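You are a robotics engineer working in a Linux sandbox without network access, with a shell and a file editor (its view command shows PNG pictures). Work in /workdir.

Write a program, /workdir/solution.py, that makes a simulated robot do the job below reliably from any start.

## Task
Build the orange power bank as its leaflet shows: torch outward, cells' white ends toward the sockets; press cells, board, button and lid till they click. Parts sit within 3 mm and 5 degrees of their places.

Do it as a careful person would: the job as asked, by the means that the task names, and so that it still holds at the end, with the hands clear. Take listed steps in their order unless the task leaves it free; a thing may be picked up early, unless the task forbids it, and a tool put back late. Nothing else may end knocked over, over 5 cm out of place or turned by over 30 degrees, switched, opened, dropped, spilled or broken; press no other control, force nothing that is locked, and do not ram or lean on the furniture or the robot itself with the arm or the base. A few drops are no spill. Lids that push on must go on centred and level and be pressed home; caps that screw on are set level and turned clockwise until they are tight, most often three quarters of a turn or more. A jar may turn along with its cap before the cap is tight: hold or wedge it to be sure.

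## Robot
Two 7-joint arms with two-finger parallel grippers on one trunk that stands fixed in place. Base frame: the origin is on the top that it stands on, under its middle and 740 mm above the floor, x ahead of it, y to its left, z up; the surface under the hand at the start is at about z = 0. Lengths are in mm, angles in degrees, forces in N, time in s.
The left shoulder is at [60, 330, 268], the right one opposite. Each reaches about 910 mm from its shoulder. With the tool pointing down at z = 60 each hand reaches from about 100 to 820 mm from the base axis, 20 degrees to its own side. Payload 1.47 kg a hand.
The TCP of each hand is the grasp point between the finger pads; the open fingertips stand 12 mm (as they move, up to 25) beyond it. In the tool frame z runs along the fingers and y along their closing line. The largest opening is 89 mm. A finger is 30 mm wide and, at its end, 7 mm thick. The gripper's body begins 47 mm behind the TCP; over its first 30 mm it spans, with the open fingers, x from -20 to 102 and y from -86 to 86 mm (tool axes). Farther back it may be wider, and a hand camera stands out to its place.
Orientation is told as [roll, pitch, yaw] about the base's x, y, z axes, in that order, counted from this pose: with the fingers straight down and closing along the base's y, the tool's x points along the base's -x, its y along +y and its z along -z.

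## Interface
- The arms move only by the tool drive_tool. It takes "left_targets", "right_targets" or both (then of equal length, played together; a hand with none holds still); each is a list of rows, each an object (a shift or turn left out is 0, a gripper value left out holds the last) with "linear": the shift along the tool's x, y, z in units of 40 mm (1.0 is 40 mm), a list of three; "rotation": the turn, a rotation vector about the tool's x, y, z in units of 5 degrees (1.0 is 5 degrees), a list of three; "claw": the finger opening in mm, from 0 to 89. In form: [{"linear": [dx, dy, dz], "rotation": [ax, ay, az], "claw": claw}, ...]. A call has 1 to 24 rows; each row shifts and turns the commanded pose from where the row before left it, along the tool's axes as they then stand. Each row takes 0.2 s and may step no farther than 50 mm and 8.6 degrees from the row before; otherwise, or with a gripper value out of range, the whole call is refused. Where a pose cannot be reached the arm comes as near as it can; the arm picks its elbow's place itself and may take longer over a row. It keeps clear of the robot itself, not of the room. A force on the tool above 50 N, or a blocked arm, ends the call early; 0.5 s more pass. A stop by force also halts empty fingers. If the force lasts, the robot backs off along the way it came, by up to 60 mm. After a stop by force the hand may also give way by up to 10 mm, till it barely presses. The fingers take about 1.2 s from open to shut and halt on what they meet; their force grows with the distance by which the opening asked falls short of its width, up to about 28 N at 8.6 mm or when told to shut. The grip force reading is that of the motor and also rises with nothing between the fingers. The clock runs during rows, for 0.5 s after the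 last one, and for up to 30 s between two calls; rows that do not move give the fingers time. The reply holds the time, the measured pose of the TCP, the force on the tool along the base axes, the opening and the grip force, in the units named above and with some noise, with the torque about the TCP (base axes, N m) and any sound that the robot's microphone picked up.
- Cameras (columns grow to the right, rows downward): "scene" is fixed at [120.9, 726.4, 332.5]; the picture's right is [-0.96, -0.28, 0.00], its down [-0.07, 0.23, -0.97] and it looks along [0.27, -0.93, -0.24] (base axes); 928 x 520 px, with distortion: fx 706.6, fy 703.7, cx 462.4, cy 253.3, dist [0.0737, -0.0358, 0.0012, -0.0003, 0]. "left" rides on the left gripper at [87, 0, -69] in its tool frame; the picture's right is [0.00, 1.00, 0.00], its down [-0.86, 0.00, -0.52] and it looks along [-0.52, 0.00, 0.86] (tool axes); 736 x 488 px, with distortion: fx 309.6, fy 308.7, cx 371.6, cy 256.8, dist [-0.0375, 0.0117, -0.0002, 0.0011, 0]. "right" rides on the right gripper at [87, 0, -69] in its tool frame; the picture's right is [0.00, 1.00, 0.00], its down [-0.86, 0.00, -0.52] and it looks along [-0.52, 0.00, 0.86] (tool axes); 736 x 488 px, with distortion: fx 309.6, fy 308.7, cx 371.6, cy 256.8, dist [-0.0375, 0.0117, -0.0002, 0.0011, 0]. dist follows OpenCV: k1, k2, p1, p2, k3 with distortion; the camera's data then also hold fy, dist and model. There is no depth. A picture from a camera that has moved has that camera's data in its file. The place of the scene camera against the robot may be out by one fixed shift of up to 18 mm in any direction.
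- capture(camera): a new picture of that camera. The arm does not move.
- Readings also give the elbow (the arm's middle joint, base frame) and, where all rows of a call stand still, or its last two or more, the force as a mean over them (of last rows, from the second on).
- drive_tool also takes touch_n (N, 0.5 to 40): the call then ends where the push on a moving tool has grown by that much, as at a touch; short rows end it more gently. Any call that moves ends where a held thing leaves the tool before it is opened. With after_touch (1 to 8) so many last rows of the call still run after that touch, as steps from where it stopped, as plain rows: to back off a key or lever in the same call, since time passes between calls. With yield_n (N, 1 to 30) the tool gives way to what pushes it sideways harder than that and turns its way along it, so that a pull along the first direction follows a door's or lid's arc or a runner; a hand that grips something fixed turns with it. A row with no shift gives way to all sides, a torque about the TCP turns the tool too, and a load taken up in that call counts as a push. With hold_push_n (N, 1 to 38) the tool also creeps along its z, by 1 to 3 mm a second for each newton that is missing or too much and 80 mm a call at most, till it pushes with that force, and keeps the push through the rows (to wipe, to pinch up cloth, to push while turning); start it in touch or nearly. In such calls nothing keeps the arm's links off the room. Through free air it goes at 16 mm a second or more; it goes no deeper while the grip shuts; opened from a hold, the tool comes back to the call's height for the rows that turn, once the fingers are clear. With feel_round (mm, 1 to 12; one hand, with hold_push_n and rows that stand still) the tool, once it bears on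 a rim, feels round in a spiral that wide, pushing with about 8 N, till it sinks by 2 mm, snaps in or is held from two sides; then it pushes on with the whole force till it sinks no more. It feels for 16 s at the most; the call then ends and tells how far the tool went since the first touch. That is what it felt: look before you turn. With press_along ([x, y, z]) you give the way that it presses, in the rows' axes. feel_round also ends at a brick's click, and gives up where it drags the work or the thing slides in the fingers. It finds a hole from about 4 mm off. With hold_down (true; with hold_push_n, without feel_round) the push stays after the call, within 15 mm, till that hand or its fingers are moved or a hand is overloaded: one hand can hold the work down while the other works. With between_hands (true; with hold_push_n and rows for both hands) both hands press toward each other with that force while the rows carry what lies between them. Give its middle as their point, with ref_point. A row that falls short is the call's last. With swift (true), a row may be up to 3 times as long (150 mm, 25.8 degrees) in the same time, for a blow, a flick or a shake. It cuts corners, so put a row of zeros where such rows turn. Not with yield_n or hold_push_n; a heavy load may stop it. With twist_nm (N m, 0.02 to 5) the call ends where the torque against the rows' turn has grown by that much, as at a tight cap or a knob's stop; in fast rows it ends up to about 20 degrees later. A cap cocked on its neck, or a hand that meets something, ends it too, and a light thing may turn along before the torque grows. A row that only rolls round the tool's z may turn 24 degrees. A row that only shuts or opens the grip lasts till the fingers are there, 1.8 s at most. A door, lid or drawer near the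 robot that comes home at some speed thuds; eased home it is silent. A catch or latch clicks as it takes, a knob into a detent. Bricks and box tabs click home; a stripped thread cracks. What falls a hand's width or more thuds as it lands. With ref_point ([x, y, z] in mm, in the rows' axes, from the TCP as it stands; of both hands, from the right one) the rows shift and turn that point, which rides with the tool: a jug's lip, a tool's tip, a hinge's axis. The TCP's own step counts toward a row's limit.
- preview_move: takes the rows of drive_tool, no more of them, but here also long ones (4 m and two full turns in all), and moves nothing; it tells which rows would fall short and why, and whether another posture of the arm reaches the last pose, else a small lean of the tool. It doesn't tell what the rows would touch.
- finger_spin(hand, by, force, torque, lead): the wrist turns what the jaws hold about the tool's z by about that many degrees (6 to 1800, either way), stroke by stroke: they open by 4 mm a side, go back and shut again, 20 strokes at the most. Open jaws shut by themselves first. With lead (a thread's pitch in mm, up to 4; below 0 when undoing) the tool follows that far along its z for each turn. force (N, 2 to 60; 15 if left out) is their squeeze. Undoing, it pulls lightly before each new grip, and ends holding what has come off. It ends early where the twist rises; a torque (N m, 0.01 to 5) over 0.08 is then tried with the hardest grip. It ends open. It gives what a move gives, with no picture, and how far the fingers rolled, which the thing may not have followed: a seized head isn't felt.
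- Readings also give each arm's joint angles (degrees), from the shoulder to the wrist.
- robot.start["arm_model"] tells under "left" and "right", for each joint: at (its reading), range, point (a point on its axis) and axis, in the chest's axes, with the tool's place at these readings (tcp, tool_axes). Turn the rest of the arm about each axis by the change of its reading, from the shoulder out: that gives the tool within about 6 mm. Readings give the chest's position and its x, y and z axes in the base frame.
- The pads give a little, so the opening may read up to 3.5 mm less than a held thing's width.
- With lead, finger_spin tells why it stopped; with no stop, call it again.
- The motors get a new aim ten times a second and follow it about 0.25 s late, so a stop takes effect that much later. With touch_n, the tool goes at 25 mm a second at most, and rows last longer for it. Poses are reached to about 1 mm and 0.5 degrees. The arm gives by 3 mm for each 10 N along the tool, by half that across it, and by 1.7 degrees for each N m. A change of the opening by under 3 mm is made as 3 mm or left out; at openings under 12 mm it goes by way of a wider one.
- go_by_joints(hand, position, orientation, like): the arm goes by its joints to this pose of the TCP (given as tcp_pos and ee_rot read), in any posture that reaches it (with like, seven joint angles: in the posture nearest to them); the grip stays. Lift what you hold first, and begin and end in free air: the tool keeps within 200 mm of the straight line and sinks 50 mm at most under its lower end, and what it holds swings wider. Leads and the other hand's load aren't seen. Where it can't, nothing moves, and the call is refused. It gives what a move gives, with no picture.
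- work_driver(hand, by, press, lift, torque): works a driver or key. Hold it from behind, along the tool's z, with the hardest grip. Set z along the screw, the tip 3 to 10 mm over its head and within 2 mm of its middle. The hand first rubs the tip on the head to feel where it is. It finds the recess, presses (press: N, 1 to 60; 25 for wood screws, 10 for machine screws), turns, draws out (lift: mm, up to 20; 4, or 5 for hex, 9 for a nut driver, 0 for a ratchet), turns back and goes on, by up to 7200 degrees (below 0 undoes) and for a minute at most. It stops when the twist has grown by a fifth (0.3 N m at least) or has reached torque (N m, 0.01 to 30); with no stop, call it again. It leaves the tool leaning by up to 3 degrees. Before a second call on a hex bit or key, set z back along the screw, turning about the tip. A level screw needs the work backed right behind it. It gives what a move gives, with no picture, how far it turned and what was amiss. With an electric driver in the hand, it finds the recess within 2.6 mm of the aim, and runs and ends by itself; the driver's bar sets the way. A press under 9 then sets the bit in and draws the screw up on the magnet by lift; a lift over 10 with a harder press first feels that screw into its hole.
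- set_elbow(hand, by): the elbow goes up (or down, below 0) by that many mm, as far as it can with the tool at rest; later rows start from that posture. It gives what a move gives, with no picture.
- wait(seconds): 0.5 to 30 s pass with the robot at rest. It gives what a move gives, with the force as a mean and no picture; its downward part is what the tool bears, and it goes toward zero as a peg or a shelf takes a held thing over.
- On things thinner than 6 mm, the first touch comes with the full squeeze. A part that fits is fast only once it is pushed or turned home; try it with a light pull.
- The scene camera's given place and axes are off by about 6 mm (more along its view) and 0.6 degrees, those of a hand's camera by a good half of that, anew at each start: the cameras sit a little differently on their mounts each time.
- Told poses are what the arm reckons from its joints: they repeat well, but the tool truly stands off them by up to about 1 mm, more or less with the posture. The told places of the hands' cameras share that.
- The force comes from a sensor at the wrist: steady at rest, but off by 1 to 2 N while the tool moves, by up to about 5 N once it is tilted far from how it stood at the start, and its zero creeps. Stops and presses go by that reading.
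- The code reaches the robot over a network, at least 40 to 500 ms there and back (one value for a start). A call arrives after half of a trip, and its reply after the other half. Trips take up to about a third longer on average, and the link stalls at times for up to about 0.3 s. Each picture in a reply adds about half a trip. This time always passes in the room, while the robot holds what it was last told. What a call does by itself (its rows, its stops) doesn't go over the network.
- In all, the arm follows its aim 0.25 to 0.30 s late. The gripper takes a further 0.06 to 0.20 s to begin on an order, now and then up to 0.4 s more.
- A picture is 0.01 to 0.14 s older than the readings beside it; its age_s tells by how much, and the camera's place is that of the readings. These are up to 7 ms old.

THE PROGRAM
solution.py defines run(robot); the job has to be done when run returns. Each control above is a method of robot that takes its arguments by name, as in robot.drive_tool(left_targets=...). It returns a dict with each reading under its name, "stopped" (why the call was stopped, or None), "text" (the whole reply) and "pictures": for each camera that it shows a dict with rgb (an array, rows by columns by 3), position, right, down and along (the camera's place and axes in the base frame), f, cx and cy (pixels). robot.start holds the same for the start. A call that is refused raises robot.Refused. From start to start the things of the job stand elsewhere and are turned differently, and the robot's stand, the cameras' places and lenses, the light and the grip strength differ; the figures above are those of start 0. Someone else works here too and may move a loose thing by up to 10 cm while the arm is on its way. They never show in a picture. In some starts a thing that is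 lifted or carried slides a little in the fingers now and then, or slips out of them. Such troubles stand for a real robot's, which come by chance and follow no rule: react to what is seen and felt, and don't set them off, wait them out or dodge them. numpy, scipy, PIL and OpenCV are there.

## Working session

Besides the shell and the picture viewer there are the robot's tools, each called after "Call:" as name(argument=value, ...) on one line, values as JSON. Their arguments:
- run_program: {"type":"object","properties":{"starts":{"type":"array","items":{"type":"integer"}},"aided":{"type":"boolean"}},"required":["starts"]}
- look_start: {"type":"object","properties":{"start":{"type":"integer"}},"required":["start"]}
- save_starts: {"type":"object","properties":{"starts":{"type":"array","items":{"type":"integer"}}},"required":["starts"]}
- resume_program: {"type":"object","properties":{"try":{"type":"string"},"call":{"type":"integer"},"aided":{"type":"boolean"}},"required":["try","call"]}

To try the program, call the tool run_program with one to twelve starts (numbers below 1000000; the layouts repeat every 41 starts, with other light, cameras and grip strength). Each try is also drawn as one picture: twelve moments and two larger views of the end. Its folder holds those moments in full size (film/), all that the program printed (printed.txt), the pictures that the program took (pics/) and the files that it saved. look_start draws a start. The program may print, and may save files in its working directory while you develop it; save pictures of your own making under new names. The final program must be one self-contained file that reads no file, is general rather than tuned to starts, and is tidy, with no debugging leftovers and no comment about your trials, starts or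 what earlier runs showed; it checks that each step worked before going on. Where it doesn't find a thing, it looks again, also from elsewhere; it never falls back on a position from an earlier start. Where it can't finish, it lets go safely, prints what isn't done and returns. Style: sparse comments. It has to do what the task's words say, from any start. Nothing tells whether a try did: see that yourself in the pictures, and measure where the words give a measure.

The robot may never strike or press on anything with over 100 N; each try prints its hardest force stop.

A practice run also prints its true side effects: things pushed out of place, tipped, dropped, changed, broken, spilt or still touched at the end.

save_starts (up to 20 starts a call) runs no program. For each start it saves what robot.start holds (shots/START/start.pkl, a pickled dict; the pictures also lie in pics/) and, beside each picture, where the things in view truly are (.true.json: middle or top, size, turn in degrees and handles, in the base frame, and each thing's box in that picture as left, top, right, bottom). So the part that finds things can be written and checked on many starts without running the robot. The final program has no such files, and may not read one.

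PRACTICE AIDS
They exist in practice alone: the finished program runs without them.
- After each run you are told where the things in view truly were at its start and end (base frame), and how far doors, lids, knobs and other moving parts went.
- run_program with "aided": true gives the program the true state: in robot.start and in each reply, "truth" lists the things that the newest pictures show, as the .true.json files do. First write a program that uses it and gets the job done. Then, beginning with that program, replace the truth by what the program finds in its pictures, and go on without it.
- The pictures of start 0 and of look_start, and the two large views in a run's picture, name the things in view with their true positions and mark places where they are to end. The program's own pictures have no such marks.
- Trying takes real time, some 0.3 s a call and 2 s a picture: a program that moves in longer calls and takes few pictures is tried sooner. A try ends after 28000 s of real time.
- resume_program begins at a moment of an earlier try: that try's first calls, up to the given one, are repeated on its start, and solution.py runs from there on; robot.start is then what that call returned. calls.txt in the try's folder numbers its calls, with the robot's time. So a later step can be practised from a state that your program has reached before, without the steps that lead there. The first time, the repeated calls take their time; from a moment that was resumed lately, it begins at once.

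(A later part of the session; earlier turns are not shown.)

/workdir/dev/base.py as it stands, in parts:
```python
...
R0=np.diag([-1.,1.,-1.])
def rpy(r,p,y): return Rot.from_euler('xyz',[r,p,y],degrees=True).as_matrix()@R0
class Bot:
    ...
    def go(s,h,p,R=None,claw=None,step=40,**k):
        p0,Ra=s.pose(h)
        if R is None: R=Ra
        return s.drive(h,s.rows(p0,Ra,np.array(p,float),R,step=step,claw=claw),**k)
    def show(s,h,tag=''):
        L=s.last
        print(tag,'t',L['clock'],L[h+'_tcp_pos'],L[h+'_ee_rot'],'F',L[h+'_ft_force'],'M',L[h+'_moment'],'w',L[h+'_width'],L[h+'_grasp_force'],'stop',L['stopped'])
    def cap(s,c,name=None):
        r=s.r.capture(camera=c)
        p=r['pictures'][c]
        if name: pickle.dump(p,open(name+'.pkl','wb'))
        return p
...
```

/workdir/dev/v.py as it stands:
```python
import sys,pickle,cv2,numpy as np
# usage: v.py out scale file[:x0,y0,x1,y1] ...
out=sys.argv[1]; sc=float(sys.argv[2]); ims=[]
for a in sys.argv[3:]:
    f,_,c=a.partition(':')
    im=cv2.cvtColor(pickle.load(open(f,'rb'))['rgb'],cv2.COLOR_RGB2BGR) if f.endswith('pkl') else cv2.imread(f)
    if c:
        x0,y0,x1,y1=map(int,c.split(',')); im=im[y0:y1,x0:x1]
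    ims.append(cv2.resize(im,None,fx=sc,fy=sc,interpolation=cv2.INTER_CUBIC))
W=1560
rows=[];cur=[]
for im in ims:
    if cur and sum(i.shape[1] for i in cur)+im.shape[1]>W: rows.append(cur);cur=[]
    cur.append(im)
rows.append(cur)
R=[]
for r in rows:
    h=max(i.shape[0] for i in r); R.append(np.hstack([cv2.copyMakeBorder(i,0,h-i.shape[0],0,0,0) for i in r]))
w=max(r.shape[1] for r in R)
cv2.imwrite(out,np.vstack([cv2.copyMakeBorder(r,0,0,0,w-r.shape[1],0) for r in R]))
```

View /tmp/a.png

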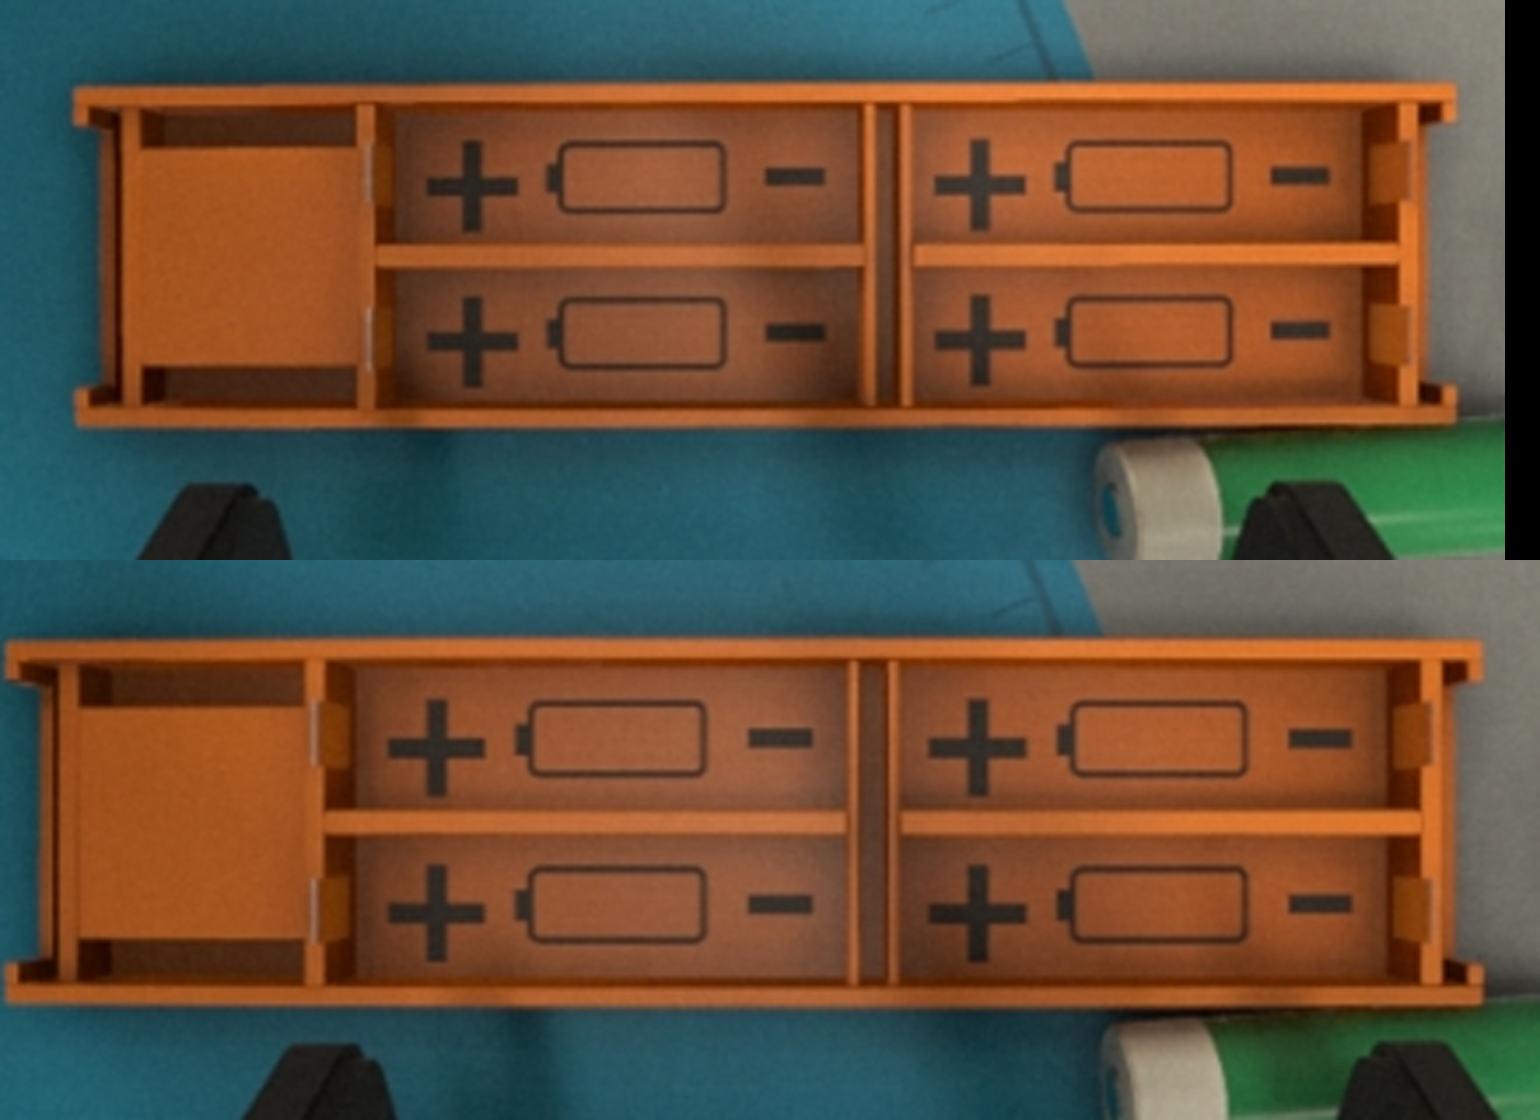

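View /tmp/b.png

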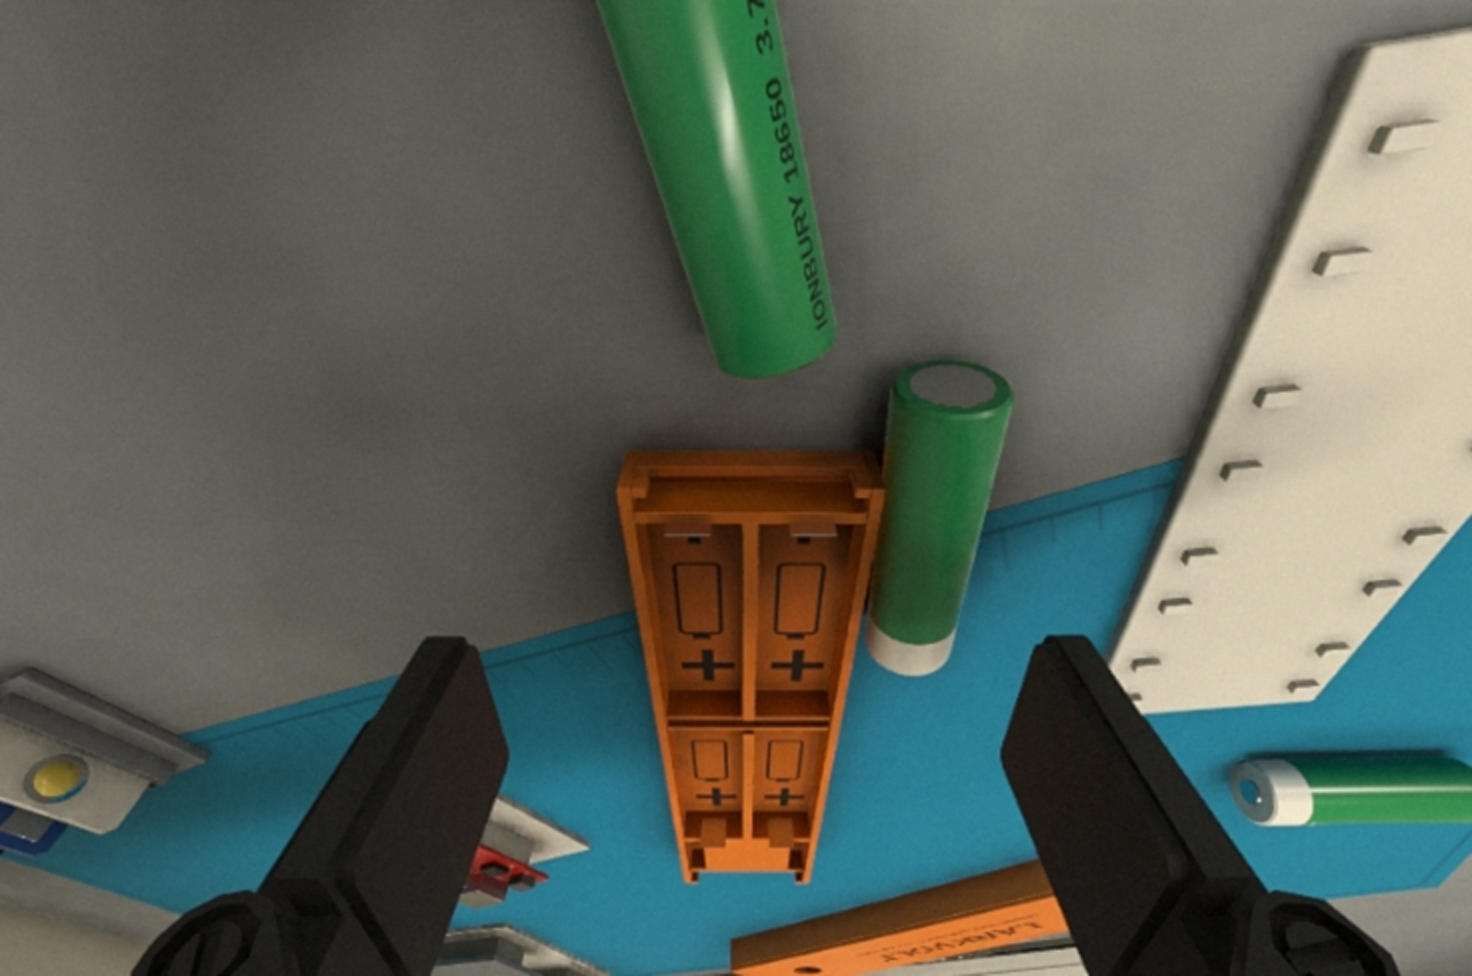

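```bash
cd /workdir; cat > /tmp/k.py <<'E'
import pickle,numpy as np
from scipy.spatial.transform import Rotation as Rot
np.set_printoptions(precision=2,suppress=True)
for s in (0,1,3):
  d=pickle.load(open(f'shots/{s}/start.pkl','rb'))
  for h in ('left','right'):
    m=d['arm_model'][h]
    P=np.array(m['point']);A=np.array(m['axis']);q=np.array(m['at'])
    T=np.eye(4);PP=[];AA=[]
    for i in range(7):
        PP.append(T[:3,:3]@P[i]+T[:3,3]);AA.append(T[:3,:3]@A[i])
        R=Rot.from_rotvec(A[i]/np.linalg.norm(A[i])*-q[i],degrees=True).as_matrix()
        M=np.eye(4);M[:3,:3]=R;M[:3,3]=P[i]-R@P[i];T=T@M
    print(s,h,q); 
    if s==0: print(np.hstack([PP,AA]))
    print(T[:3,:3]@m['tcp']+T[:3,3], (T[:3,:3]@np.array(m['tool_axes']).T).T.ravel())
for s in range(20):
  d=pickle.load(open(f'shots/{s}/start.pkl','rb'))
  print(s,d['left_joint angles'],d['left_elbow'],d['right_joint angles'],d['right_elbow'])
E
python3 /tmp/k.py
python3 dev/v.py /tmp/a.png 0.42 $(for s in 2 3 4 5 6 7 8 9 10 11 12 13 14 15 16 17; do echo shots/$s/pics/000_scene.png; done)
```

```text
0 left [  43.02  -15.3    -5.38  119.25   -1.51   75.86 -141.74]
[[ 60.   330.     0.     0.     0.    -1.  ]
 [ 60.   330.     0.     0.     1.     0.  ]
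 [ 59.98 330.05 292.99   0.     0.    -1.  ]
 [112.47 330.04 293.     0.     1.     0.  ]
 [ 34.84 330.01 635.43   0.     0.    -1.  ]
 [ 34.84 330.01 635.43   0.     1.     0.  ]
 [-41.22 330.02 732.5    0.     0.    -1.  ]]
[-41.22 330.   882.3 ] [-1.  0. -0. -0. -1. -0. -0. -0.  1.]
0 right [  19.32  -25.12   -3.43  132.76   -1.5    72.47 -163.31]
[[  60.   -330.      0.      0.      0.      1.  ]
 [  60.   -330.      0.      0.      1.      0.  ]
 [  59.97 -330.04  293.03   -0.     -0.      1.  ]
 [ 112.5  -329.98  293.07   -0.      1.      0.  ]
 [  35.01 -330.07  635.64    0.     -0.      1.  ]
 [  35.01 -330.07  635.64   -0.      1.      0.  ]
 [ -40.94 -330.03  732.65    0.     -0.      1.  ]]
[ -40.94 -330.01  882.45] [-1.  0.  0. -0. -1. -0.  0. -0.  1.]
1 left [  26.17   12.39   17.89   87.18   -3.82   81.01 -135.68]
[-41.01 330.   882.31] [-1. -0.  0.  0. -1.  0.  0.  0.  1.]
1 right [-54.37 -59.46  27.62 142.14  23.59  93.81 142.13]
[ -40.88 -330.08  882.38] [-1.  0.  0. -0. -1.  0.  0.  0.  1.]
3 left [  25.87   11.39   17.34   87.2    -3.41   81.93 -136.63]
[-40.9  329.98 882.35] [-1. -0. -0.  0. -1.  0. -0.  0.  1.]
3 right [-86.28 -36.17  -1.75 131.33  -1.04  84.82  92.36]
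[ -41.04 -329.99  882.28] [-1.  0.  0. -0. -1. -0.  0. -0.  1.]
0 [43.0, -15.3, -5.4, 119.2, -1.5, 75.9, -141.7] [44.1, 352.1, 564.0] [19.3, -25.1, -3.4, 132.8, -1.5, 72.5, -163.3] [-11.9, -357.8, 556.0]
1 [26.2, 12.4, 17.9, 87.2, -3.8, 81.0, -135.7] [153.0, 266.0, 543.1] [-54.4, -59.5, 27.6, 142.1, 23.6, 93.8, 142.1] [-53.1, -130.0, 456.8]
2 [9.6, 18.6, 27.6, 88.7, -8.8, 74.9, -141.6] [191.0, 283.0, 530.9] [-55.7, -38.2, 35.4, 127.5, 21.0, 85.5, 151.8] [1.9, -191.0, 525.0]
3 [25.9, 11.4, 17.3, 87.2, -3.4, 81.9, -136.6] [149.1, 269.1, 545.0] [-86.3, -36.2, -1.7, 131.3, -1.0, 84.8, 92.4] [49.9, -200.1, 535.7]
4 [40.3, -8.4, -12.5, 122.4, -1.8, 65.5, -151.2] [74.0, 333.0, 565.1] [19.7, -23.9, -2.8, 130.6, -1.2, 73.3, -162.6] [-5.9, -355.8, 557.2]
5 [45.3, 5.4, 4.7, 93.5, -0.5, 81.2, -130.0] [113.0, 270.0, 554.9] [-85.5, -36.5, -2.7, 143.0, -1.5, 73.5, 92.9] [47.1, -198.0, 534.9]
6 [47.9, -14.8, -9.4, 119.1, -2.5, 75.4, -140.6] [49.9, 354.1, 565.0] [-57.9, -32.8, 50.7, 129.7, 25.9, 74.2, 160.5] [25.0, -198.0, 531.9]
7 [43.9, 4.5, 5.5, 100.4, -0.5, 75.1, -130.5] [110.0, 273.9, 555.9] [-58.9, -63.2, 24.0, 143.8, 21.5, 96.9, 135.1] [-46.2, -113.0, 443.0]
8 [26.0, 11.7, 17.4, 85.6, -3.5, 83.3, -136.5] [150.0, 268.0, 545.1] [-66.1, -21.5, 36.6, 120.4, 13.0, 77.4, 145.7] [60.9, -255.0, 556.1]
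9 [25.6, 10.9, 17.2, 88.5, -3.2, 81.1, -137.0] [148.0, 270.9, 545.9] [-56.9, -35.3, 33.2, 123.6, 18.5, 87.2, 150.2] [11.1, -203.0, 532.9]
10 [19.1, 12.8, 19.4, 84.8, -4.2, 83.1, -141.4] [160.9, 276.0, 543.0] [-56.8, -62.3, 27.0, 145.0, 23.8, 94.1, 138.3] [-50.0, -118.0, 446.0]
11 [27.8, 5.9, 10.6, 91.5, -1.1, 82.8, -141.7] [128.1, 283.0, 554.1] [-60.9, -20.4, 42.7, 114.9, 13.9, 80.7, 157.7] [59.1, -255.0, 556.0]
12 [37.0, -14.0, 0.5, 116.3, 0.1, 77.7, -142.6] [43.9, 341.9, 564.9] [-51.9, -47.9, 37.2, 126.7, 26.7, 94.4, 157.0] [-32.1, -161.1, 495.2]
13 [39.2, 16.5, 5.8, 94.9, -1.8, 68.6, -134.7] [160.1, 241.9, 534.1] [-57.6, -49.1, 30.9, 138.3, 22.8, 86.7, 142.4] [-20.0, -153.0, 493.8]
14 [32.5, -7.1, 8.8, 112.6, 1.1, 74.3, -139.1] [67.8, 315.0, 565.0] [-54.9, -37.6, 36.1, 128.4, 21.2, 83.9, 152.8] [2.2, -193.1, 525.9]
15 [33.0, 19.0, 14.2, 95.3, -5.0, 66.4, -131.5] [173.0, 241.1, 529.2] [-49.7, -39.5, 24.8, 130.0, 15.6, 86.9, 149.1] [-20.1, -202.0, 523.9]
16 [39.8, 16.1, 5.2, 92.7, -1.5, 71.2, -134.9] [158.0, 242.0, 535.1] [-68.8, -36.9, -2.3, 139.4, -1.4, 77.4, 109.7] [10.1, -205.9, 534.0]
17 [39.3, 15.6, 5.1, 94.5, -1.6, 70.0, -135.4] [156.9, 243.9, 535.9] [-66.2, -36.7, -4.4, 144.1, -2.7, 72.6, 111.1] [2.0, -209.9, 534.1]
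18 [39.9, -12.1, -1.0, 117.1, -0.2, 75.0, -141.1] [53.2, 337.1, 565.9] [19.2, -27.5, -4.5, 132.0, -2.2, 75.4, -164.3] [-22.3, -363.1, 552.0]
19 [39.9, -12.5, -1.4, 111.3, -0.3, 81.4, -141.4] [50.8, 339.3, 565.1] [-60.1, -22.2, 48.4, 116.4, 16.7, 79.3, 163.0] [55.1, -242.1, 552.1]
```

View /tmp/a.png

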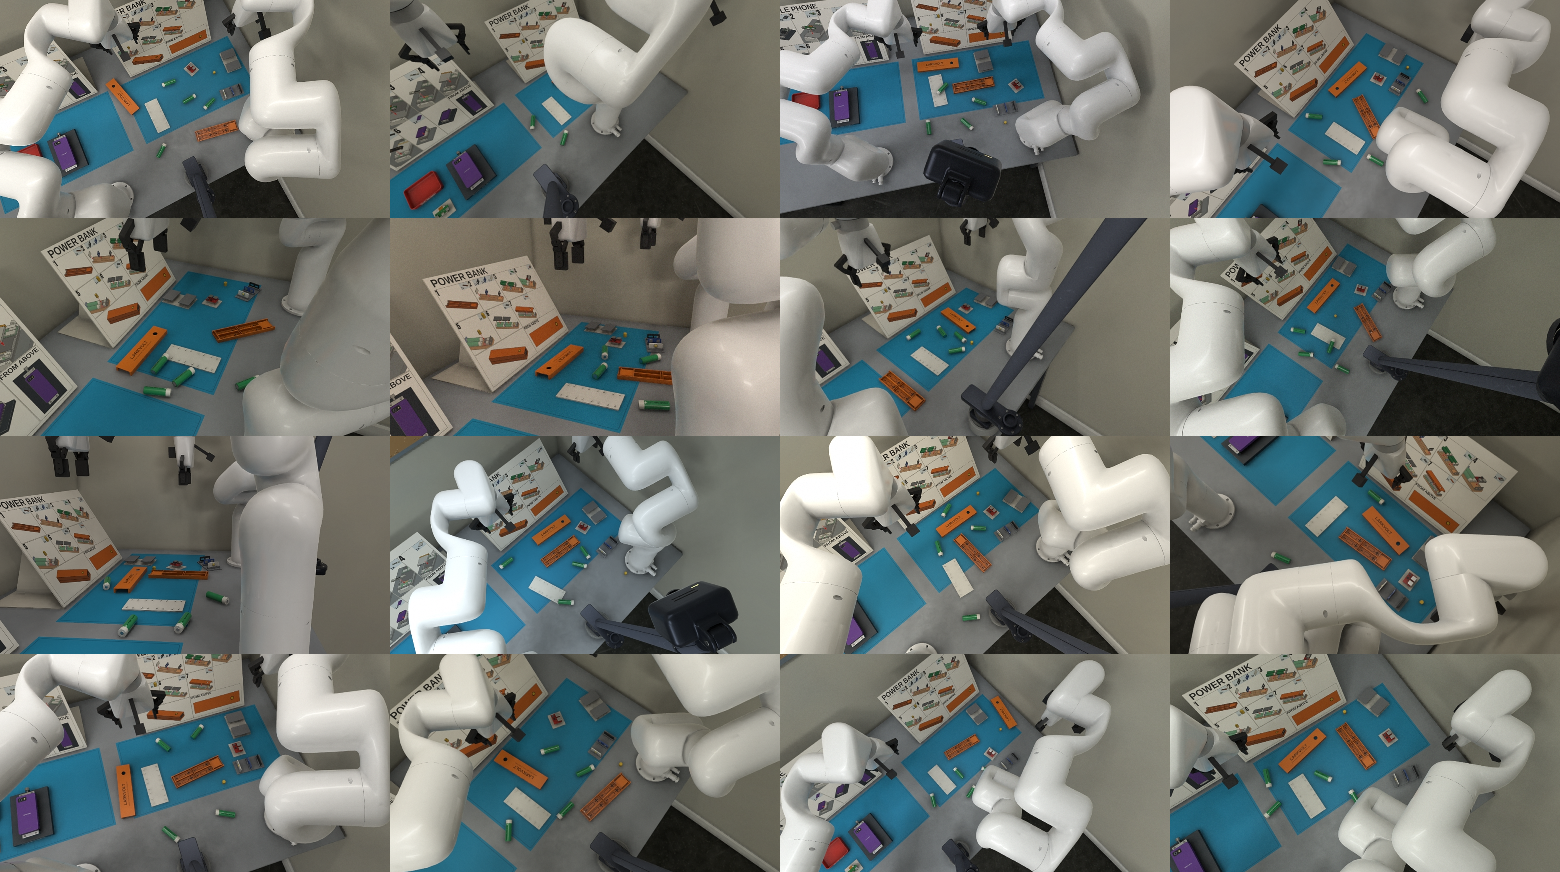

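```bash
cd /workdir; cat > dev/kin0.py <<'E'
LIM=np.array([[-175,175],[-116,118],[-175,175],[-3,181],[-175,175],[-95,178],[-175,175]],float)
SH={'left':np.array([60.,330,268]),'right':np.array([60.,-330,268])}
SG={'left':np.array([-1.,1,-1,1,-1,1,-1]),'right':np.ones(7)}
UP=np.array([52.5,0,293.]); FO=np.array([-77.5,0,342.5]); WR=np.array([-76.,0,246.8])
def rz(a):
    c,s=np.cos(a),np.sin(a); o=np.zeros(np.shape(a)+(3,3)); o[...,0,0]=c;o[...,1,1]=c;o[...,0,1]=-s;o[...,1,0]=s;o[...,2,2]=1; return o
def ry(a):
    c,s=np.cos(a),np.sin(a); o=np.zeros(np.shape(a)+(3,3)); o[...,0,0]=c;o[...,2,2]=c;o[...,0,2]=s;o[...,2,0]=-s;o[...,1,1]=1; return o
FL=np.diag([-1.,-1,1])
def fk(h,q):
    a=np.radians(np.asarray(q,float)*SG[h])
    R1=rz(a[...,0]);R2=R1@ry(a[...,1]);R3=R2@rz(a[...,2]);R4=R3@ry(a[...,3]);R5=R4@rz(a[...,4]);R6=R5@ry(a[...,5]);R7=R6@rz(a[...,6])
    E=SH[h]+R3@UP; W=E+R4@FO; T=W+R6@WR
    return dict(R=[R1,R2,R3,R4,R5,R6,R7@FL],E=E,W=W,T=T)
def ik(h,p,R,step=2.):
    a7=np.radians(np.arange(-174,174.1,step))
    R6=R@FL@rz(-a7); W=p-R6@WR; d=W-SH[h]; D=np.linalg.norm(d,axis=1)
    lu,lf=np.linalg.norm(UP),np.linalg.norm(FO)
    c=(D**2-lu**2-lf**2)/(2*lu*lf); ok=np.abs(c)<1
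    a7,R6,d,D,c=a7[ok],R6[ok],d[ok],D[ok],c[ok]
    a4=np.arccos(c)+np.arctan2(UP[0],UP[2])-np.arctan2(FO[0],FO[2])
    v=(UP+ry(a4)@FO)/D[:,None]; n=d/D[:,None]
    z5=ry(a4)[:,:,2]; y=np.array([0,1.,0]); w=np.cross(v,y)
    al=(z5*v).sum(1); be=(z5*w).sum(1); y6=R6[:,:,1]
    k=(y6*n).sum(1); e1=y6-k[:,None]*n; m=np.linalg.norm(e1,axis=1)+1e-9; e1/=m[:,None]; e2=np.cross(n,e1)
    cs=-al*k/(be*m); ok=np.abs(cs)<1; out=[]
    for sg in (1,-1):
        ww=cs[:,None]*e1+sg*np.sqrt(np.clip(1-cs**2,0,1))[:,None]*e2
        R3=np.stack([n,np.cross(ww,n),ww],2)@np.stack([v,np.broadcast_to(y,v.shape),w],1)
        M=np.swapaxes(R3@ry(a4),1,2)@R6
        a5=np.arctan2(-M[:,0,1],M[:,1,1]); a6=np.arctan2(-M[:,2,0],M[:,2,2])
        for s2 in (1,-1):
            a2=s2*np.arccos(np.clip(R3[:,2,2],-1,1)); a1=np.arctan2(s2*R3[:,1,2],s2*R3[:,0,2]); a3=np.arctan2(s2*R3[:,2,1],-s2*R3[:,2,0])
            out.append(np.degrees(np.stack([a1,a2,a3,a4,a5,a6,a7],1))[ok]*SG[h])
    Q=np.vstack(out)
    return Q[((Q>LIM[:,0]+1)&(Q<LIM[:,1]-1)).all(1)]
def torpy(R): return Rot.from_matrix(R@R0).as_euler('xyz',degrees=True).tolist()
def best(h,p,R):
    Q=ik(h,np.array(p,float),R,1.)
    if not len(Q): return None
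    f=fk(h,Q)
    c=0.3*np.abs(Q[:,2])+np.abs(Q[:,4])+3*np.clip(np.abs(Q[:,6])-165,0,99)+np.clip(-80-f['E'][:,0],0,999)+np.clip(450-f['E'][:,2],0,999)
    return Q[np.argmin(c)]
def jgo(b,h,p,R):
    q=best(h,p,R)
    b.last=b.r.go_by_joints(hand=h,position=[float(v) for v in p],orientation=torpy(R),like=q.tolist())
    return q
E
cat > /tmp/t.py <<'E'
exec(open('dev/base.py').read());exec(open('dev/kin0.py').read())
np.set_printoptions(precision=1,suppress=True)
for h,q in (('left',[43.0, -15.3, -5.4, 119.2, -1.5, 75.9, -141.7]),('right',[-54.4, -59.5, 27.6, 142.1, 23.6, 93.8, 142.1])):
    f=fk(h,q); print(f['T'],f['E'],torpy(f['R'][6]))
    Q=ik(h,f['T'],f['R'][6]); g=fk(h,Q); print(len(Q),np.abs(g['T']-f['T']).max(),np.abs(g['R'][6]-f['R'][6]).max(),best(h,f['T'],f['R'][6]))
E
python3 /tmp/t.py
cat > dev/e2.py <<'E'
def run(robot):
    b=Bot(robot)
    print(robot.start['left_joint angles'])
    jgo(b,'left',[300,330,320],rpy(0,0,30)); print(b.last['text'])
    def view(t,yaw,pitch,dist,name,h='right'):
        R=rpy(0,pitch,yaw)
        cam=np.array([87,0,-69.]); al=np.array([-.52,0,.86]); al/=np.linalg.norm(al)
        p=np.array(t)-R@(cam+al*dist)
        try:
            q=jgo(b,h,p+[0,0,90],R)
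        except Exception as e:
            print(name,'refused',e); return
        print(np.round(q),b.last[h+'_joint angles'],b.last[h+'_elbow'])
        b.go(h,p,R); b.show(h,name)
        b.cap(h,name)
        b.go(h,p+[0,0,90],R)
    c=np.array([265,-91,6.]); u=np.array([np.cos(np.radians(-22)),np.sin(np.radians(-22)),0])
    for i,s in enumerate((-85,-15,75)):
        view(c+u*s,-112,31,140,f'shell_top{i}')
        view(c+u*s,-112,-10,125,f'shell_side{i}')
        view(c+u*s,158,-10,125,f'shell_along{i}')
    view([299,-207,17],188,31,140,'board_top')
    view([299,-207,17],188,-10,125,'board_a')
    view([299,-207,17],98,-10,125,'board_b')
    view([299,-207,17],-82,-10,125,'board_c')
    view([342,-270,7],180,-10,125,'button')
    view([445,-305,15],90,31,150,'pads_top')
    view([414,-305,15],90,-10,125,'pads_a')
    view([449,-82,7],109,31,160,'lid_top')
    view([440,-60,7],-71,-20,160,'lid_a')
    view([203,-30,9],-108,-10,135,'cell')
    view([200,-310,15],186,0,135,'plates_d')
    jgo(b,'right',[330,-430,320],rpy(0,0,-90))
    view([200,-310,15],-84,0,130,'plates_top','left')
    view([197,-272,15],-84,-25,135,'plates_a','left')
    view([200,-310,15],96,0,125,'plates_c','left')
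E
cat dev/base.py dev/kin0.py dev/e2.py > solution.py
```

```text
[381.4  89.5 310.4] [ 43.7 352.  564.4] [-0.06086505685523207, -0.12988268424059973, 0.14776326975980394]
188 9.819731872084958e-07 2.3674566903240934e-09 [  36.9  -15.2   -0.1  119.2   -0.    75.9 -143. ]
[ 292.1 -358.7  304.5] [ -53.4 -129.8  456.8] [-0.07008166016261658, -0.11216140538655452, 0.07581019851593902]
394 4.799330213245412e-07 1.5202023038833612e-09 [-44.4 -55.7  22.7 142.7  18.6  90.6 149. ]
```

Call:
run_program(starts=[0])

```text
start 0: the program ran to its end; ended at 96 s after 79 calls; force stops 0; side effects: none; picture: runs/005_start0/film.png
truly, at the start (base frame, mm): orange bank shell middle [265.0, -91.0, 6.0], turned -22.0 degrees; white torch plate middle [197.0, -272.0, 15.0], turned -84.0 degrees; blue contact plate middle [200.0, -310.0, 15.0], turned -84.0 degrees; black socket plate middle [204.0, -348.0, 15.0], turned -84.0 degrees; grey foam pad middle [414.0, -305.0, 15.0], turned -90.0 degrees; grey foam pad middle [476.0, -305.0, 15.0], turned -90.0 degrees; green battery cell middle [274.0, 172.0, 9.0], turned -159.0 degrees; green battery cell middle [124.0, -39.0, 9.0], turned 173.0 degrees; green battery cell middle [203.0, -30.0, 9.0], turned -18.0 degrees; green battery cell middle [360.0, 73.0, 9.0], turned -111.0 degrees; red power board middle [299.0, -207.0, 17.0], turned -82.0 degrees; yellow push button middle [342.0, -270.0, 7.0], turned -123.0 degrees; orange bank lid middle [449.0, -82.0, 7.0], turned -71.0 degrees; foam pad rest middle [445.0, -305.0, 7.0], turned -90.0 degrees; power board rest middle [299.0, -206.0, 7.0], turned -82.0 degrees; leaflet middle [615.0, -147.0, 133.0], turned -91.0 degrees
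truly, at the end (base frame, mm): orange bank shell middle [265.0, -91.0, 6.0], turned -22.0 degrees; white torch plate middle [197.0, -272.0, 15.0], turned -84.0 degrees; blue contact plate middle [200.0, -310.0, 15.0], turned -84.0 degrees; black socket plate middle [204.0, -348.0, 15.0], turned -84.0 degrees; grey foam pad middle [414.0, -305.0, 15.0], turned -90.0 degrees; grey foam pad middle [476.0, -305.0, 15.0], turned -90.0 degrees; green battery cell middle [274.0, 172.0, 9.0], turned -159.0 degrees; green battery cell middle [124.0, -39.0, 9.0], turned 173.0 degrees; green battery cell middle [203.0, -30.0, 9.0], turned -18.0 degrees; green battery cell middle [360.0, 73.0, 9.0], turned -111.0 degrees; red power board middle [299.0, -207.0, 17.0], turned -82.0 degrees; yellow push button middle [342.0, -270.0, 7.0], turned -123.0 degrees; orange bank lid middle [449.0, -82.0, 7.0], turned -71.0 degrees; purple back cover middle [325.0, 450.0, 35.0], turned -90.0 degrees; clamped phone middle [329.0, 450.0, 19.0], turned -90.0 degrees; foam pad rest middle [445.0, -305.0, 7.0], turned -90.0 degrees
384.0, 560.9]
board_a t 50.1 [309.7, -134.8, 134.7] [-0.2, -10.3, 167.1] F [0.0, 0.2, 0.1] M [-0.03, -0.02, 0.0] w 88.8 0.0 stop stopped in row 2 (right hand): the arm was blocked (forearm on something outside); the commanded pose is now the measured one
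[ 39. -38. -16. 164.  -0.  50. 108.] [59.5, -18.9, -25.6, 150.2, -0.8, 54.2, 50.4] [54.0, -385.1, 561.2]
board_b t 53.1 [301.7, -141.5, 124.0] [1.3, -10.3, 160.2] F [-0.1, -0.1, 0.1] M [0.01, -0.02, 0.0] w 88.8 0.1 stop stopped in row 3 (right hand): the arm was blocked (forearm on something outside); the commanded pose is now the measured one
[ 14. -35.  17. 160.   0.  57. -70.] [57.8, -19.1, -24.3, 152.5, -0.7, 52.4, 55.5] [50.8, -384.0, 561.0]
board_c t 58.0 [300.3, -193.5, 79.5] [0.5, -10.6, -123.6] F [-0.4, 0.2, -0.1] M [-0.02, -0.05, 0.0] w 88.8 0.0 stop stopped in row 12 (right hand): the arm was blocked (forearm on something outside); the commanded pose is now the measured one
[ 17. -24.  -5. 154.  -0.  59.  12.] [60.9, -15.9, -29.0, 156.1, -15.9, 49.5, -7.5] [64.9, -373.8, 562.0]
button t 63.0 [326.6, -270.0, 48.2] [-0.1, -10.0, 179.9] F [-0.2, 0.1, 0.2] M [-0.02, -0.04, 0.0] w 88.8 0.1 stop None
[-68. -29.  88. 134.  -0.  58. 107.] [-68.1, -28.9, 87.8, 133.5, -0.7, 57.6, 107.1] [57.0, -181.0, 525.0]
pads_top t 68.7 [444.9, -267.3, 61.0] [-0.1, 31.1, 89.8] F [-0.5, 0.0, 0.1] M [0.02, -0.07, 0.04] w 88.8 0.1 stop None
[ 35. -18. -33. 148.   0.  47.  93.] [22.4, -17.3, -19.8, 147.3, 3.4, 47.7, 91.0] [30.0, -361.9, 561.9]
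pads_a t 75.1 [414.3, -289.8, 56.0] [0.1, -10.2, 90.0] F [-0.3, 0.1, 0.2] M [-0.02, -0.04, -0.02] w 88.8 0.1 stop None
[104.  31. -63. 111.  -1.  66. 113.] [103.8, 30.5, -62.4, 111.5, -1.9, 66.0, 114.0] [64.9, -154.0, 508.0]
lid_top t 80.1 [436.0, -46.3, 62.2] [0.3, 31.0, 109.2] F [0.0, 0.3, 0.1] M [-0.03, -0.01, -0.01] w 88.8 0.1 stop None
[102.  21. -61. 115.  -0.  62. -68.] [97.9, 18.9, -56.8, 114.9, -3.2, 62.5, -65.7] [87.0, -202.8, 535.9]
lid_a t 87.1 [433.4, -41.9, 71.8] [0.0, -19.8, -70.9] F [0.1, 0.0, 0.2] M [0.0, 0.01, -0.01] w 88.8 0.1 stop None
[ 61. -14.   4. 144.  -0.  60.  -7.] [59.4, -14.4, 5.5, 144.3, 0.3, 59.7, -7.4] [44.0, -345.9, 565.0]
cell t 91.7 [201.0, -39.0, 57.4] [0.2, -10.3, -107.8] F [0.0, 0.3, 0.1] M [-0.04, -0.01, 0.0] w 88.8 0.0 stop None
plates_d refused it found no way there; nothing moved
plates_top refused it found no way there; nothing moved
plates_a refused it found no way there; nothing moved
plates_c refused it found no way there; nothing moved
```

```bash
cd /workdir; cut -c1-290 runs/005_start0/printed.txt | head -52
```

```text
[43.0, -15.3, -5.4, 119.2, -1.5, 75.9, -141.7]
clock: 1.8
left_tcp_pos: [299.8, 330.1, 319.9]
left_ee_rot: [0.0, -0.2, 30.1]
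left_ft_force: [0.0, 0.1, 0.1]
left_moment: [-0.01, 0.01, -0.01]
left_width: 88.8
left_grasp_force: 0.0
left_joint angles: [42.8, -55.4, -24.9, 139.1, -20.5, 93.3, -123.2]
left_elbow: [-82.0, 492.0, 474.0]
right_tcp_pos: [396.1, -238.2, 278.3]
right_ee_rot: [0.0, 0.2, 0.0]
right_ft_force: [0.0, 0.0, 0.1]
right_moment: [0.01, -0.01, 0.0]
right_width: 88.8
right_grasp_force: 0.1
right_joint angles: [19.3, -25.1, -3.4, 132.8, -1.5, 72.5, -163.3]
right_elbow: [-11.0, -358.2, 556.1]
chest position: [0.0, 0.1, 268.0]
chest axes: [[1.0, 0.0001, 0.0], [-0.0001, 1.0, 0.0], [0.0, 0.0, 1.0]]
[141. -57. -43. 175. 103. -55. -92.] [22.3, -27.3, -1.7, 136.6, 7.8, 65.7, -159.3] [-20.9, -365.1, 552.0]
shell_top0 t 6.0 [387.8, -180.3, 274.8] [9.1, -1.7, -3.5] F [0.0, 0.2, 0.0] M [-0.03, 0.0, -0.01] w 88.8 0.0 stop stopped in row 1 (right hand): the arm was blocked (forearm on something outside); the commanded pose is now the measured one
[ 64. -21.   2. 152.   0.  59.  -3.] [61.7, -21.5, 3.5, 152.6, 0.9, 58.8, -3.7] [28.9, -379.9, 560.2]
shell_side0 t 12.9 [180.3, -74.1, 47.5] [-0.1, -10.3, -112.0] F [-0.1, 0.4, -0.1] M [-0.06, -0.01, 0.0] w 88.8 0.0 stop None
[ 82. -28. -21. 158.   1.  49.  85.] [76.6, -26.0, -14.6, 157.3, 2.8, 50.1, 74.2] [54.1, -413.9, 554.2]
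shell_along0 t 17.8 [172.3, -53.4, 47.8] [0.0, -10.0, 158.3] F [-0.1, -0.4, 0.2] M [0.04, -0.03, -0.01] w 88.8 0.0 stop None
[-49. -50.  57. 171. -97. -69.  57.] [63.5, -26.2, -6.0, 158.4, -5.6, 34.7, 78.2] [28.0, -405.8, 554.0]
shell_top1 t 23.2 [248.4, -18.5, 155.9] [-12.4, 4.1, 163.4] F [-0.1, 0.1, 0.0] M [-0.01, -0.02, -0.01] w 88.8 0.0 stop stopped in row 1 (right hand): the arm was blocked; the commanded pose is now the measured one
[ 47. -19.   6. 151.  -1.  58. -15.] [46.6, -19.1, 6.2, 150.6, -0.7, 58.0, -15.3] [24.0, -359.9, 562.1]
shell_side1 t 28.5 [245.4, -99.9, 47.0] [-0.1, -10.1, -112.0] F [-0.1, -0.2, -0.1] M [0.02, 0.0, -0.01] w 88.8 0.0 stop None
[ 73. -24. -24. 155.  -0.  51.  73.] [67.0, -22.8, -17.7, 154.1, 1.4, 51.4, 62.5] [47.8, -398.1, 558.0]
shell_along1 t 33.6 [235.5, -80.2, 47.4] [0.0, -9.9, 158.2] F [0.0, -0.4, -0.1] M [0.04, 0.0, -0.02] w 88.8 0.2 stop None
[ 51. -42. -35. 177.   0.  19. -49.] [66.6, -22.7, -17.8, 154.6, 3.3, 50.6, 68.8] [48.0, -397.9, 558.0]
shell_top2 t 36.8 [238.9, -79.9, 132.8] [-0.5, -9.3, 161.7] F [-0.1, 0.0, 0.1] M [0.0, -0.02, -0.01] w 88.8 0.0 stop stopped in row 2 (right hand): the arm was blocked (forearm on something outside); the commanded pose is now the measured one
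[ 36. -12.   3. 144.  -5.  57. -26.] [35.4, -12.2, 3.6, 144.5, -4.9, 56.4, -26.2] [48.9, -333.0, 565.0]
shell_side2 t 41.7 [327.8, -133.9, 47.2] [-0.1, -10.0, -112.1] F [-0.3, 0.0, 0.1] M [0.0, -0.04, 0.0] w 88.8 0.0 stop None
[ 65. -16. -30. 147.   1.  52.  58.] [65.4, -15.6, -30.0, 146.5, 1.0, 52.5, 58.2] [68.9, -373.0, 562.1]
shell_along2 t 46.7 [320.3, -113.1, 46.8] [0.1, -10.0, 157.9] F [-0.1, 0.0, 0.1] M [0.01, -0.02, -0.01] w 88.8 0.1 stop None
board_top refused it found no way there; nothing moved
[ 32. -30.  -6. 157.   0.  62.  19.] [60.0, -18.7, -26.3, 148.9, 0.1, 54.2, 50.2] [55.1, -384.0, 560.9]
board_a t 50.1 [309.7, -134.8, 134.7] [-0.2, -10.3, 167.1] F [0.0, 0.2, 0.1] M [-0.03, -0.02, 0.0] w 88.8 0.0 stop stopped in row 2 (right hand): the arm was blocked (forearm on something outside); the commanded pose is now the measured one
[ 39. -38. -16. 164.  -0.  50. 108.] [59.5, -18.9, -25.6, 150.2, -0.8, 54.2, 50.4] [54.0, -385.1, 561.2]
board_b t 53.1 [301.7, -141.5, 124.0] [1.3, -10.3, 160.2] F [-0.1, -0.1, 0.1] M [0.01, -0.02, 0.0] w 88.8 0.1 stop stopped in row 3 (right hand): the arm was blocked (forearm on something outside); the commanded pose is now the measured one
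[ 14. -35.  17. 160.   0.  57. -70.] [57.8, -19.1, -24.3, 152.5, -0.7, 52.4, 55.5] [50.8, -384.0, 561.0]
board_c t 58.0 [300.3, -193.5, 79.5] [0.5, -10.6, -123.6] F [-0.4, 0.2, -0.1] M [-0.02, -0.05, 0.0] w 88.8 0.0 stop stopped in row 12 (right hand): the arm was blocked (forearm on something outside); the commanded pose is now the measured one
[ 17. -24.  -5. 154.  -0.  59.  12.] [60.9, -15.9, -29.0, 156.1, -15.9, 49.5, -7.5] [64.9, -373.8, 562.0]
button t 63.0 [326.6, -270.0, 48.2] [-0.1, -10.0, 179.9] F [-0.2, 0.1, 0.2] M [-0.02, -0.04, 0.0] w 88.8 0.1 stop None
[-68. -29.  88. 134.  -0.  58. 107.] [-68.1, -28.9, 87.8, 133.5, -0.7, 57.6, 107.1] [57.0, -181.0, 525.0]
pads_top t 68.7 [444.9, -267.3, 61.0] [-0.1, 31.1, 89.8] F [-0.5, 0.0, 0.1] M [0.02, -0.07, 0.04] w 88.8 0.1 stop None
[ 35. -18. -33. 148.   0.  47.  93.] [22.4, -17.3, -19.8, 147.3, 3.4, 47.7, 91.0] [30.0, -361.9, 561.9]
pads_a t 75.1 [414.3, -289.8, 56.0] [0.1, -10.2, 90.0] F [-0.3, 0.1, 0.2] M [-0.02, -0.04, -0.02] w 88.8 0.1 stop None
[104.  31. -63. 111.  -1.  66. 113.] [103.8, 30.5, -62.4, 111.5, -1.9, 66.0, 114.0] [64.9, -154.0, 508.0]
```

View /workdir/runs/005_start0/film.png

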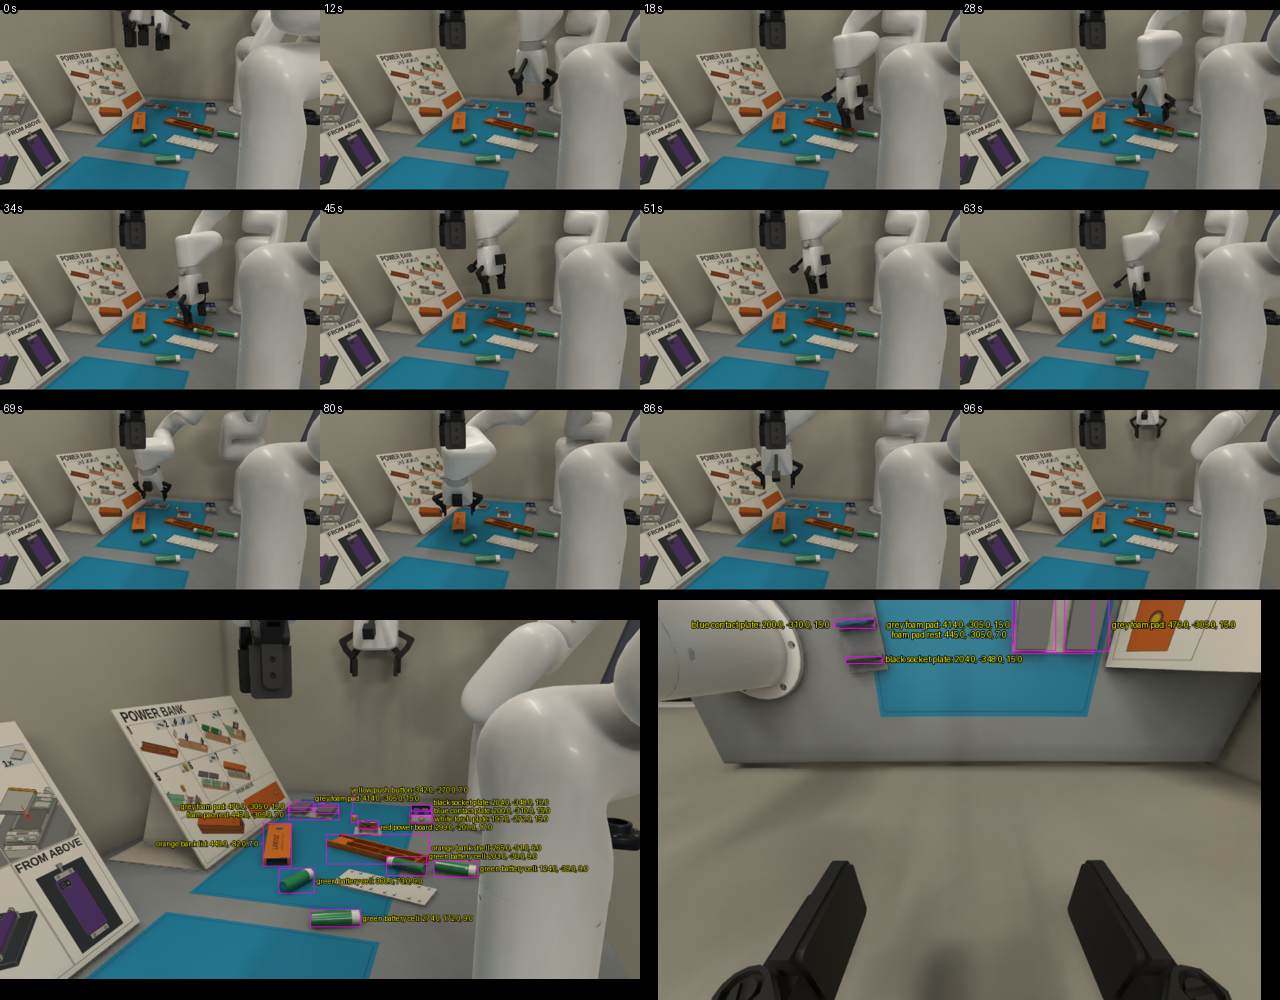

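```bash
cd /workdir; cat runs/005_start0/calls.txt | head -40 | tr '\n' ';'; cat > dev/e3.py <<'E'
def short(b,h):
    L=b.last; print(L['clock'],L['stopped'],L[h+'_tcp_pos'],L[h+'_ee_rot'],L[h+'_joint angles'],L[h+'_elbow'])
def run(robot):
    b=Bot(robot)
    def camto(h,c,t,name):
        c=np.array(c,float); a=np.array(t)-c; a/=np.linalg.norm(a)
        r=np.cross([0,0,1],a); r/=np.linalg.norm(r); d=np.cross(a,r)
        C=np.array([[0,1,0],[-.857,0,-.515],[-.515,0,.857]]).T
        R=np.stack([r,d,a],1)@C.T
        R=Rot.from_matrix(R).as_matrix()
        p=c-R@[87,0,-69]
        try: jgo(b,h,p,R)
        except Exception as e: print('ref',e); return
        short(b,h); b.cap(h,name)
    camto('left',[420,150,450],[0,-330,500],'r1')
    camto('left',[420,150,450],[0,0,200],'r2')
    camto('left',[330,50,450],[400,-600,300],'r3')
    camto('left',[400,250,450],[-100,400,300],'r4')
    camto('left',[400,150,450],[0,-330,500],'r5')
    R=rpy(0,31,-112)
    print(robot.go_by_joints(hand='right',position=[172,-95,133],orientation=torpy(R),like=[141,-57,-43,175,103,-55,-92])['text'])
    b.cap('left','r6')
E
cat dev/base.py dev/kin0.py dev/e3.py > solution.py
```

```text
1 1.8 s go_by_joints;2 3.9 s go_by_joints;3 6.0 s drive_tool;4 6.0 s capture;5 7.8 s drive_tool;6 11.7 s go_by_joints;7 12.9 s drive_tool;8 13.0 s capture;9 14.2 s drive_tool;10 16.6 s go_by_joints;11 17.8 s drive_tool;12 17.9 s capture;13 20.1 s drive_tool;14 21.6 s go_by_joints;15 23.2 s drive_tool;16 23.3 s capture;17 24.4 s drive_tool;18 27.3 s go_by_joints;19 28.5 s drive_tool;20 28.5 s capture;21 29.8 s drive_tool;22 32.2 s go_by_joints;23 33.6 s drive_tool;24 33.6 s capture;25 34.9 s drive_tool;26 35.9 s go_by_joints;27 36.8 s drive_tool;28 36.9 s capture;29 37.8 s drive_tool;30 40.4 s go_by_joints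;31 41.7 s drive_tool;32 41.7 s capture;33 43.0 s drive_tool;34 45.5 s go_by_joints;35 46.7 s drive_tool;36 46.7 s capture;37 48.0 s drive_tool;38 49.2 s go_by_joints;39 50.1 s drive_tool;40 50.1 s capture;
```

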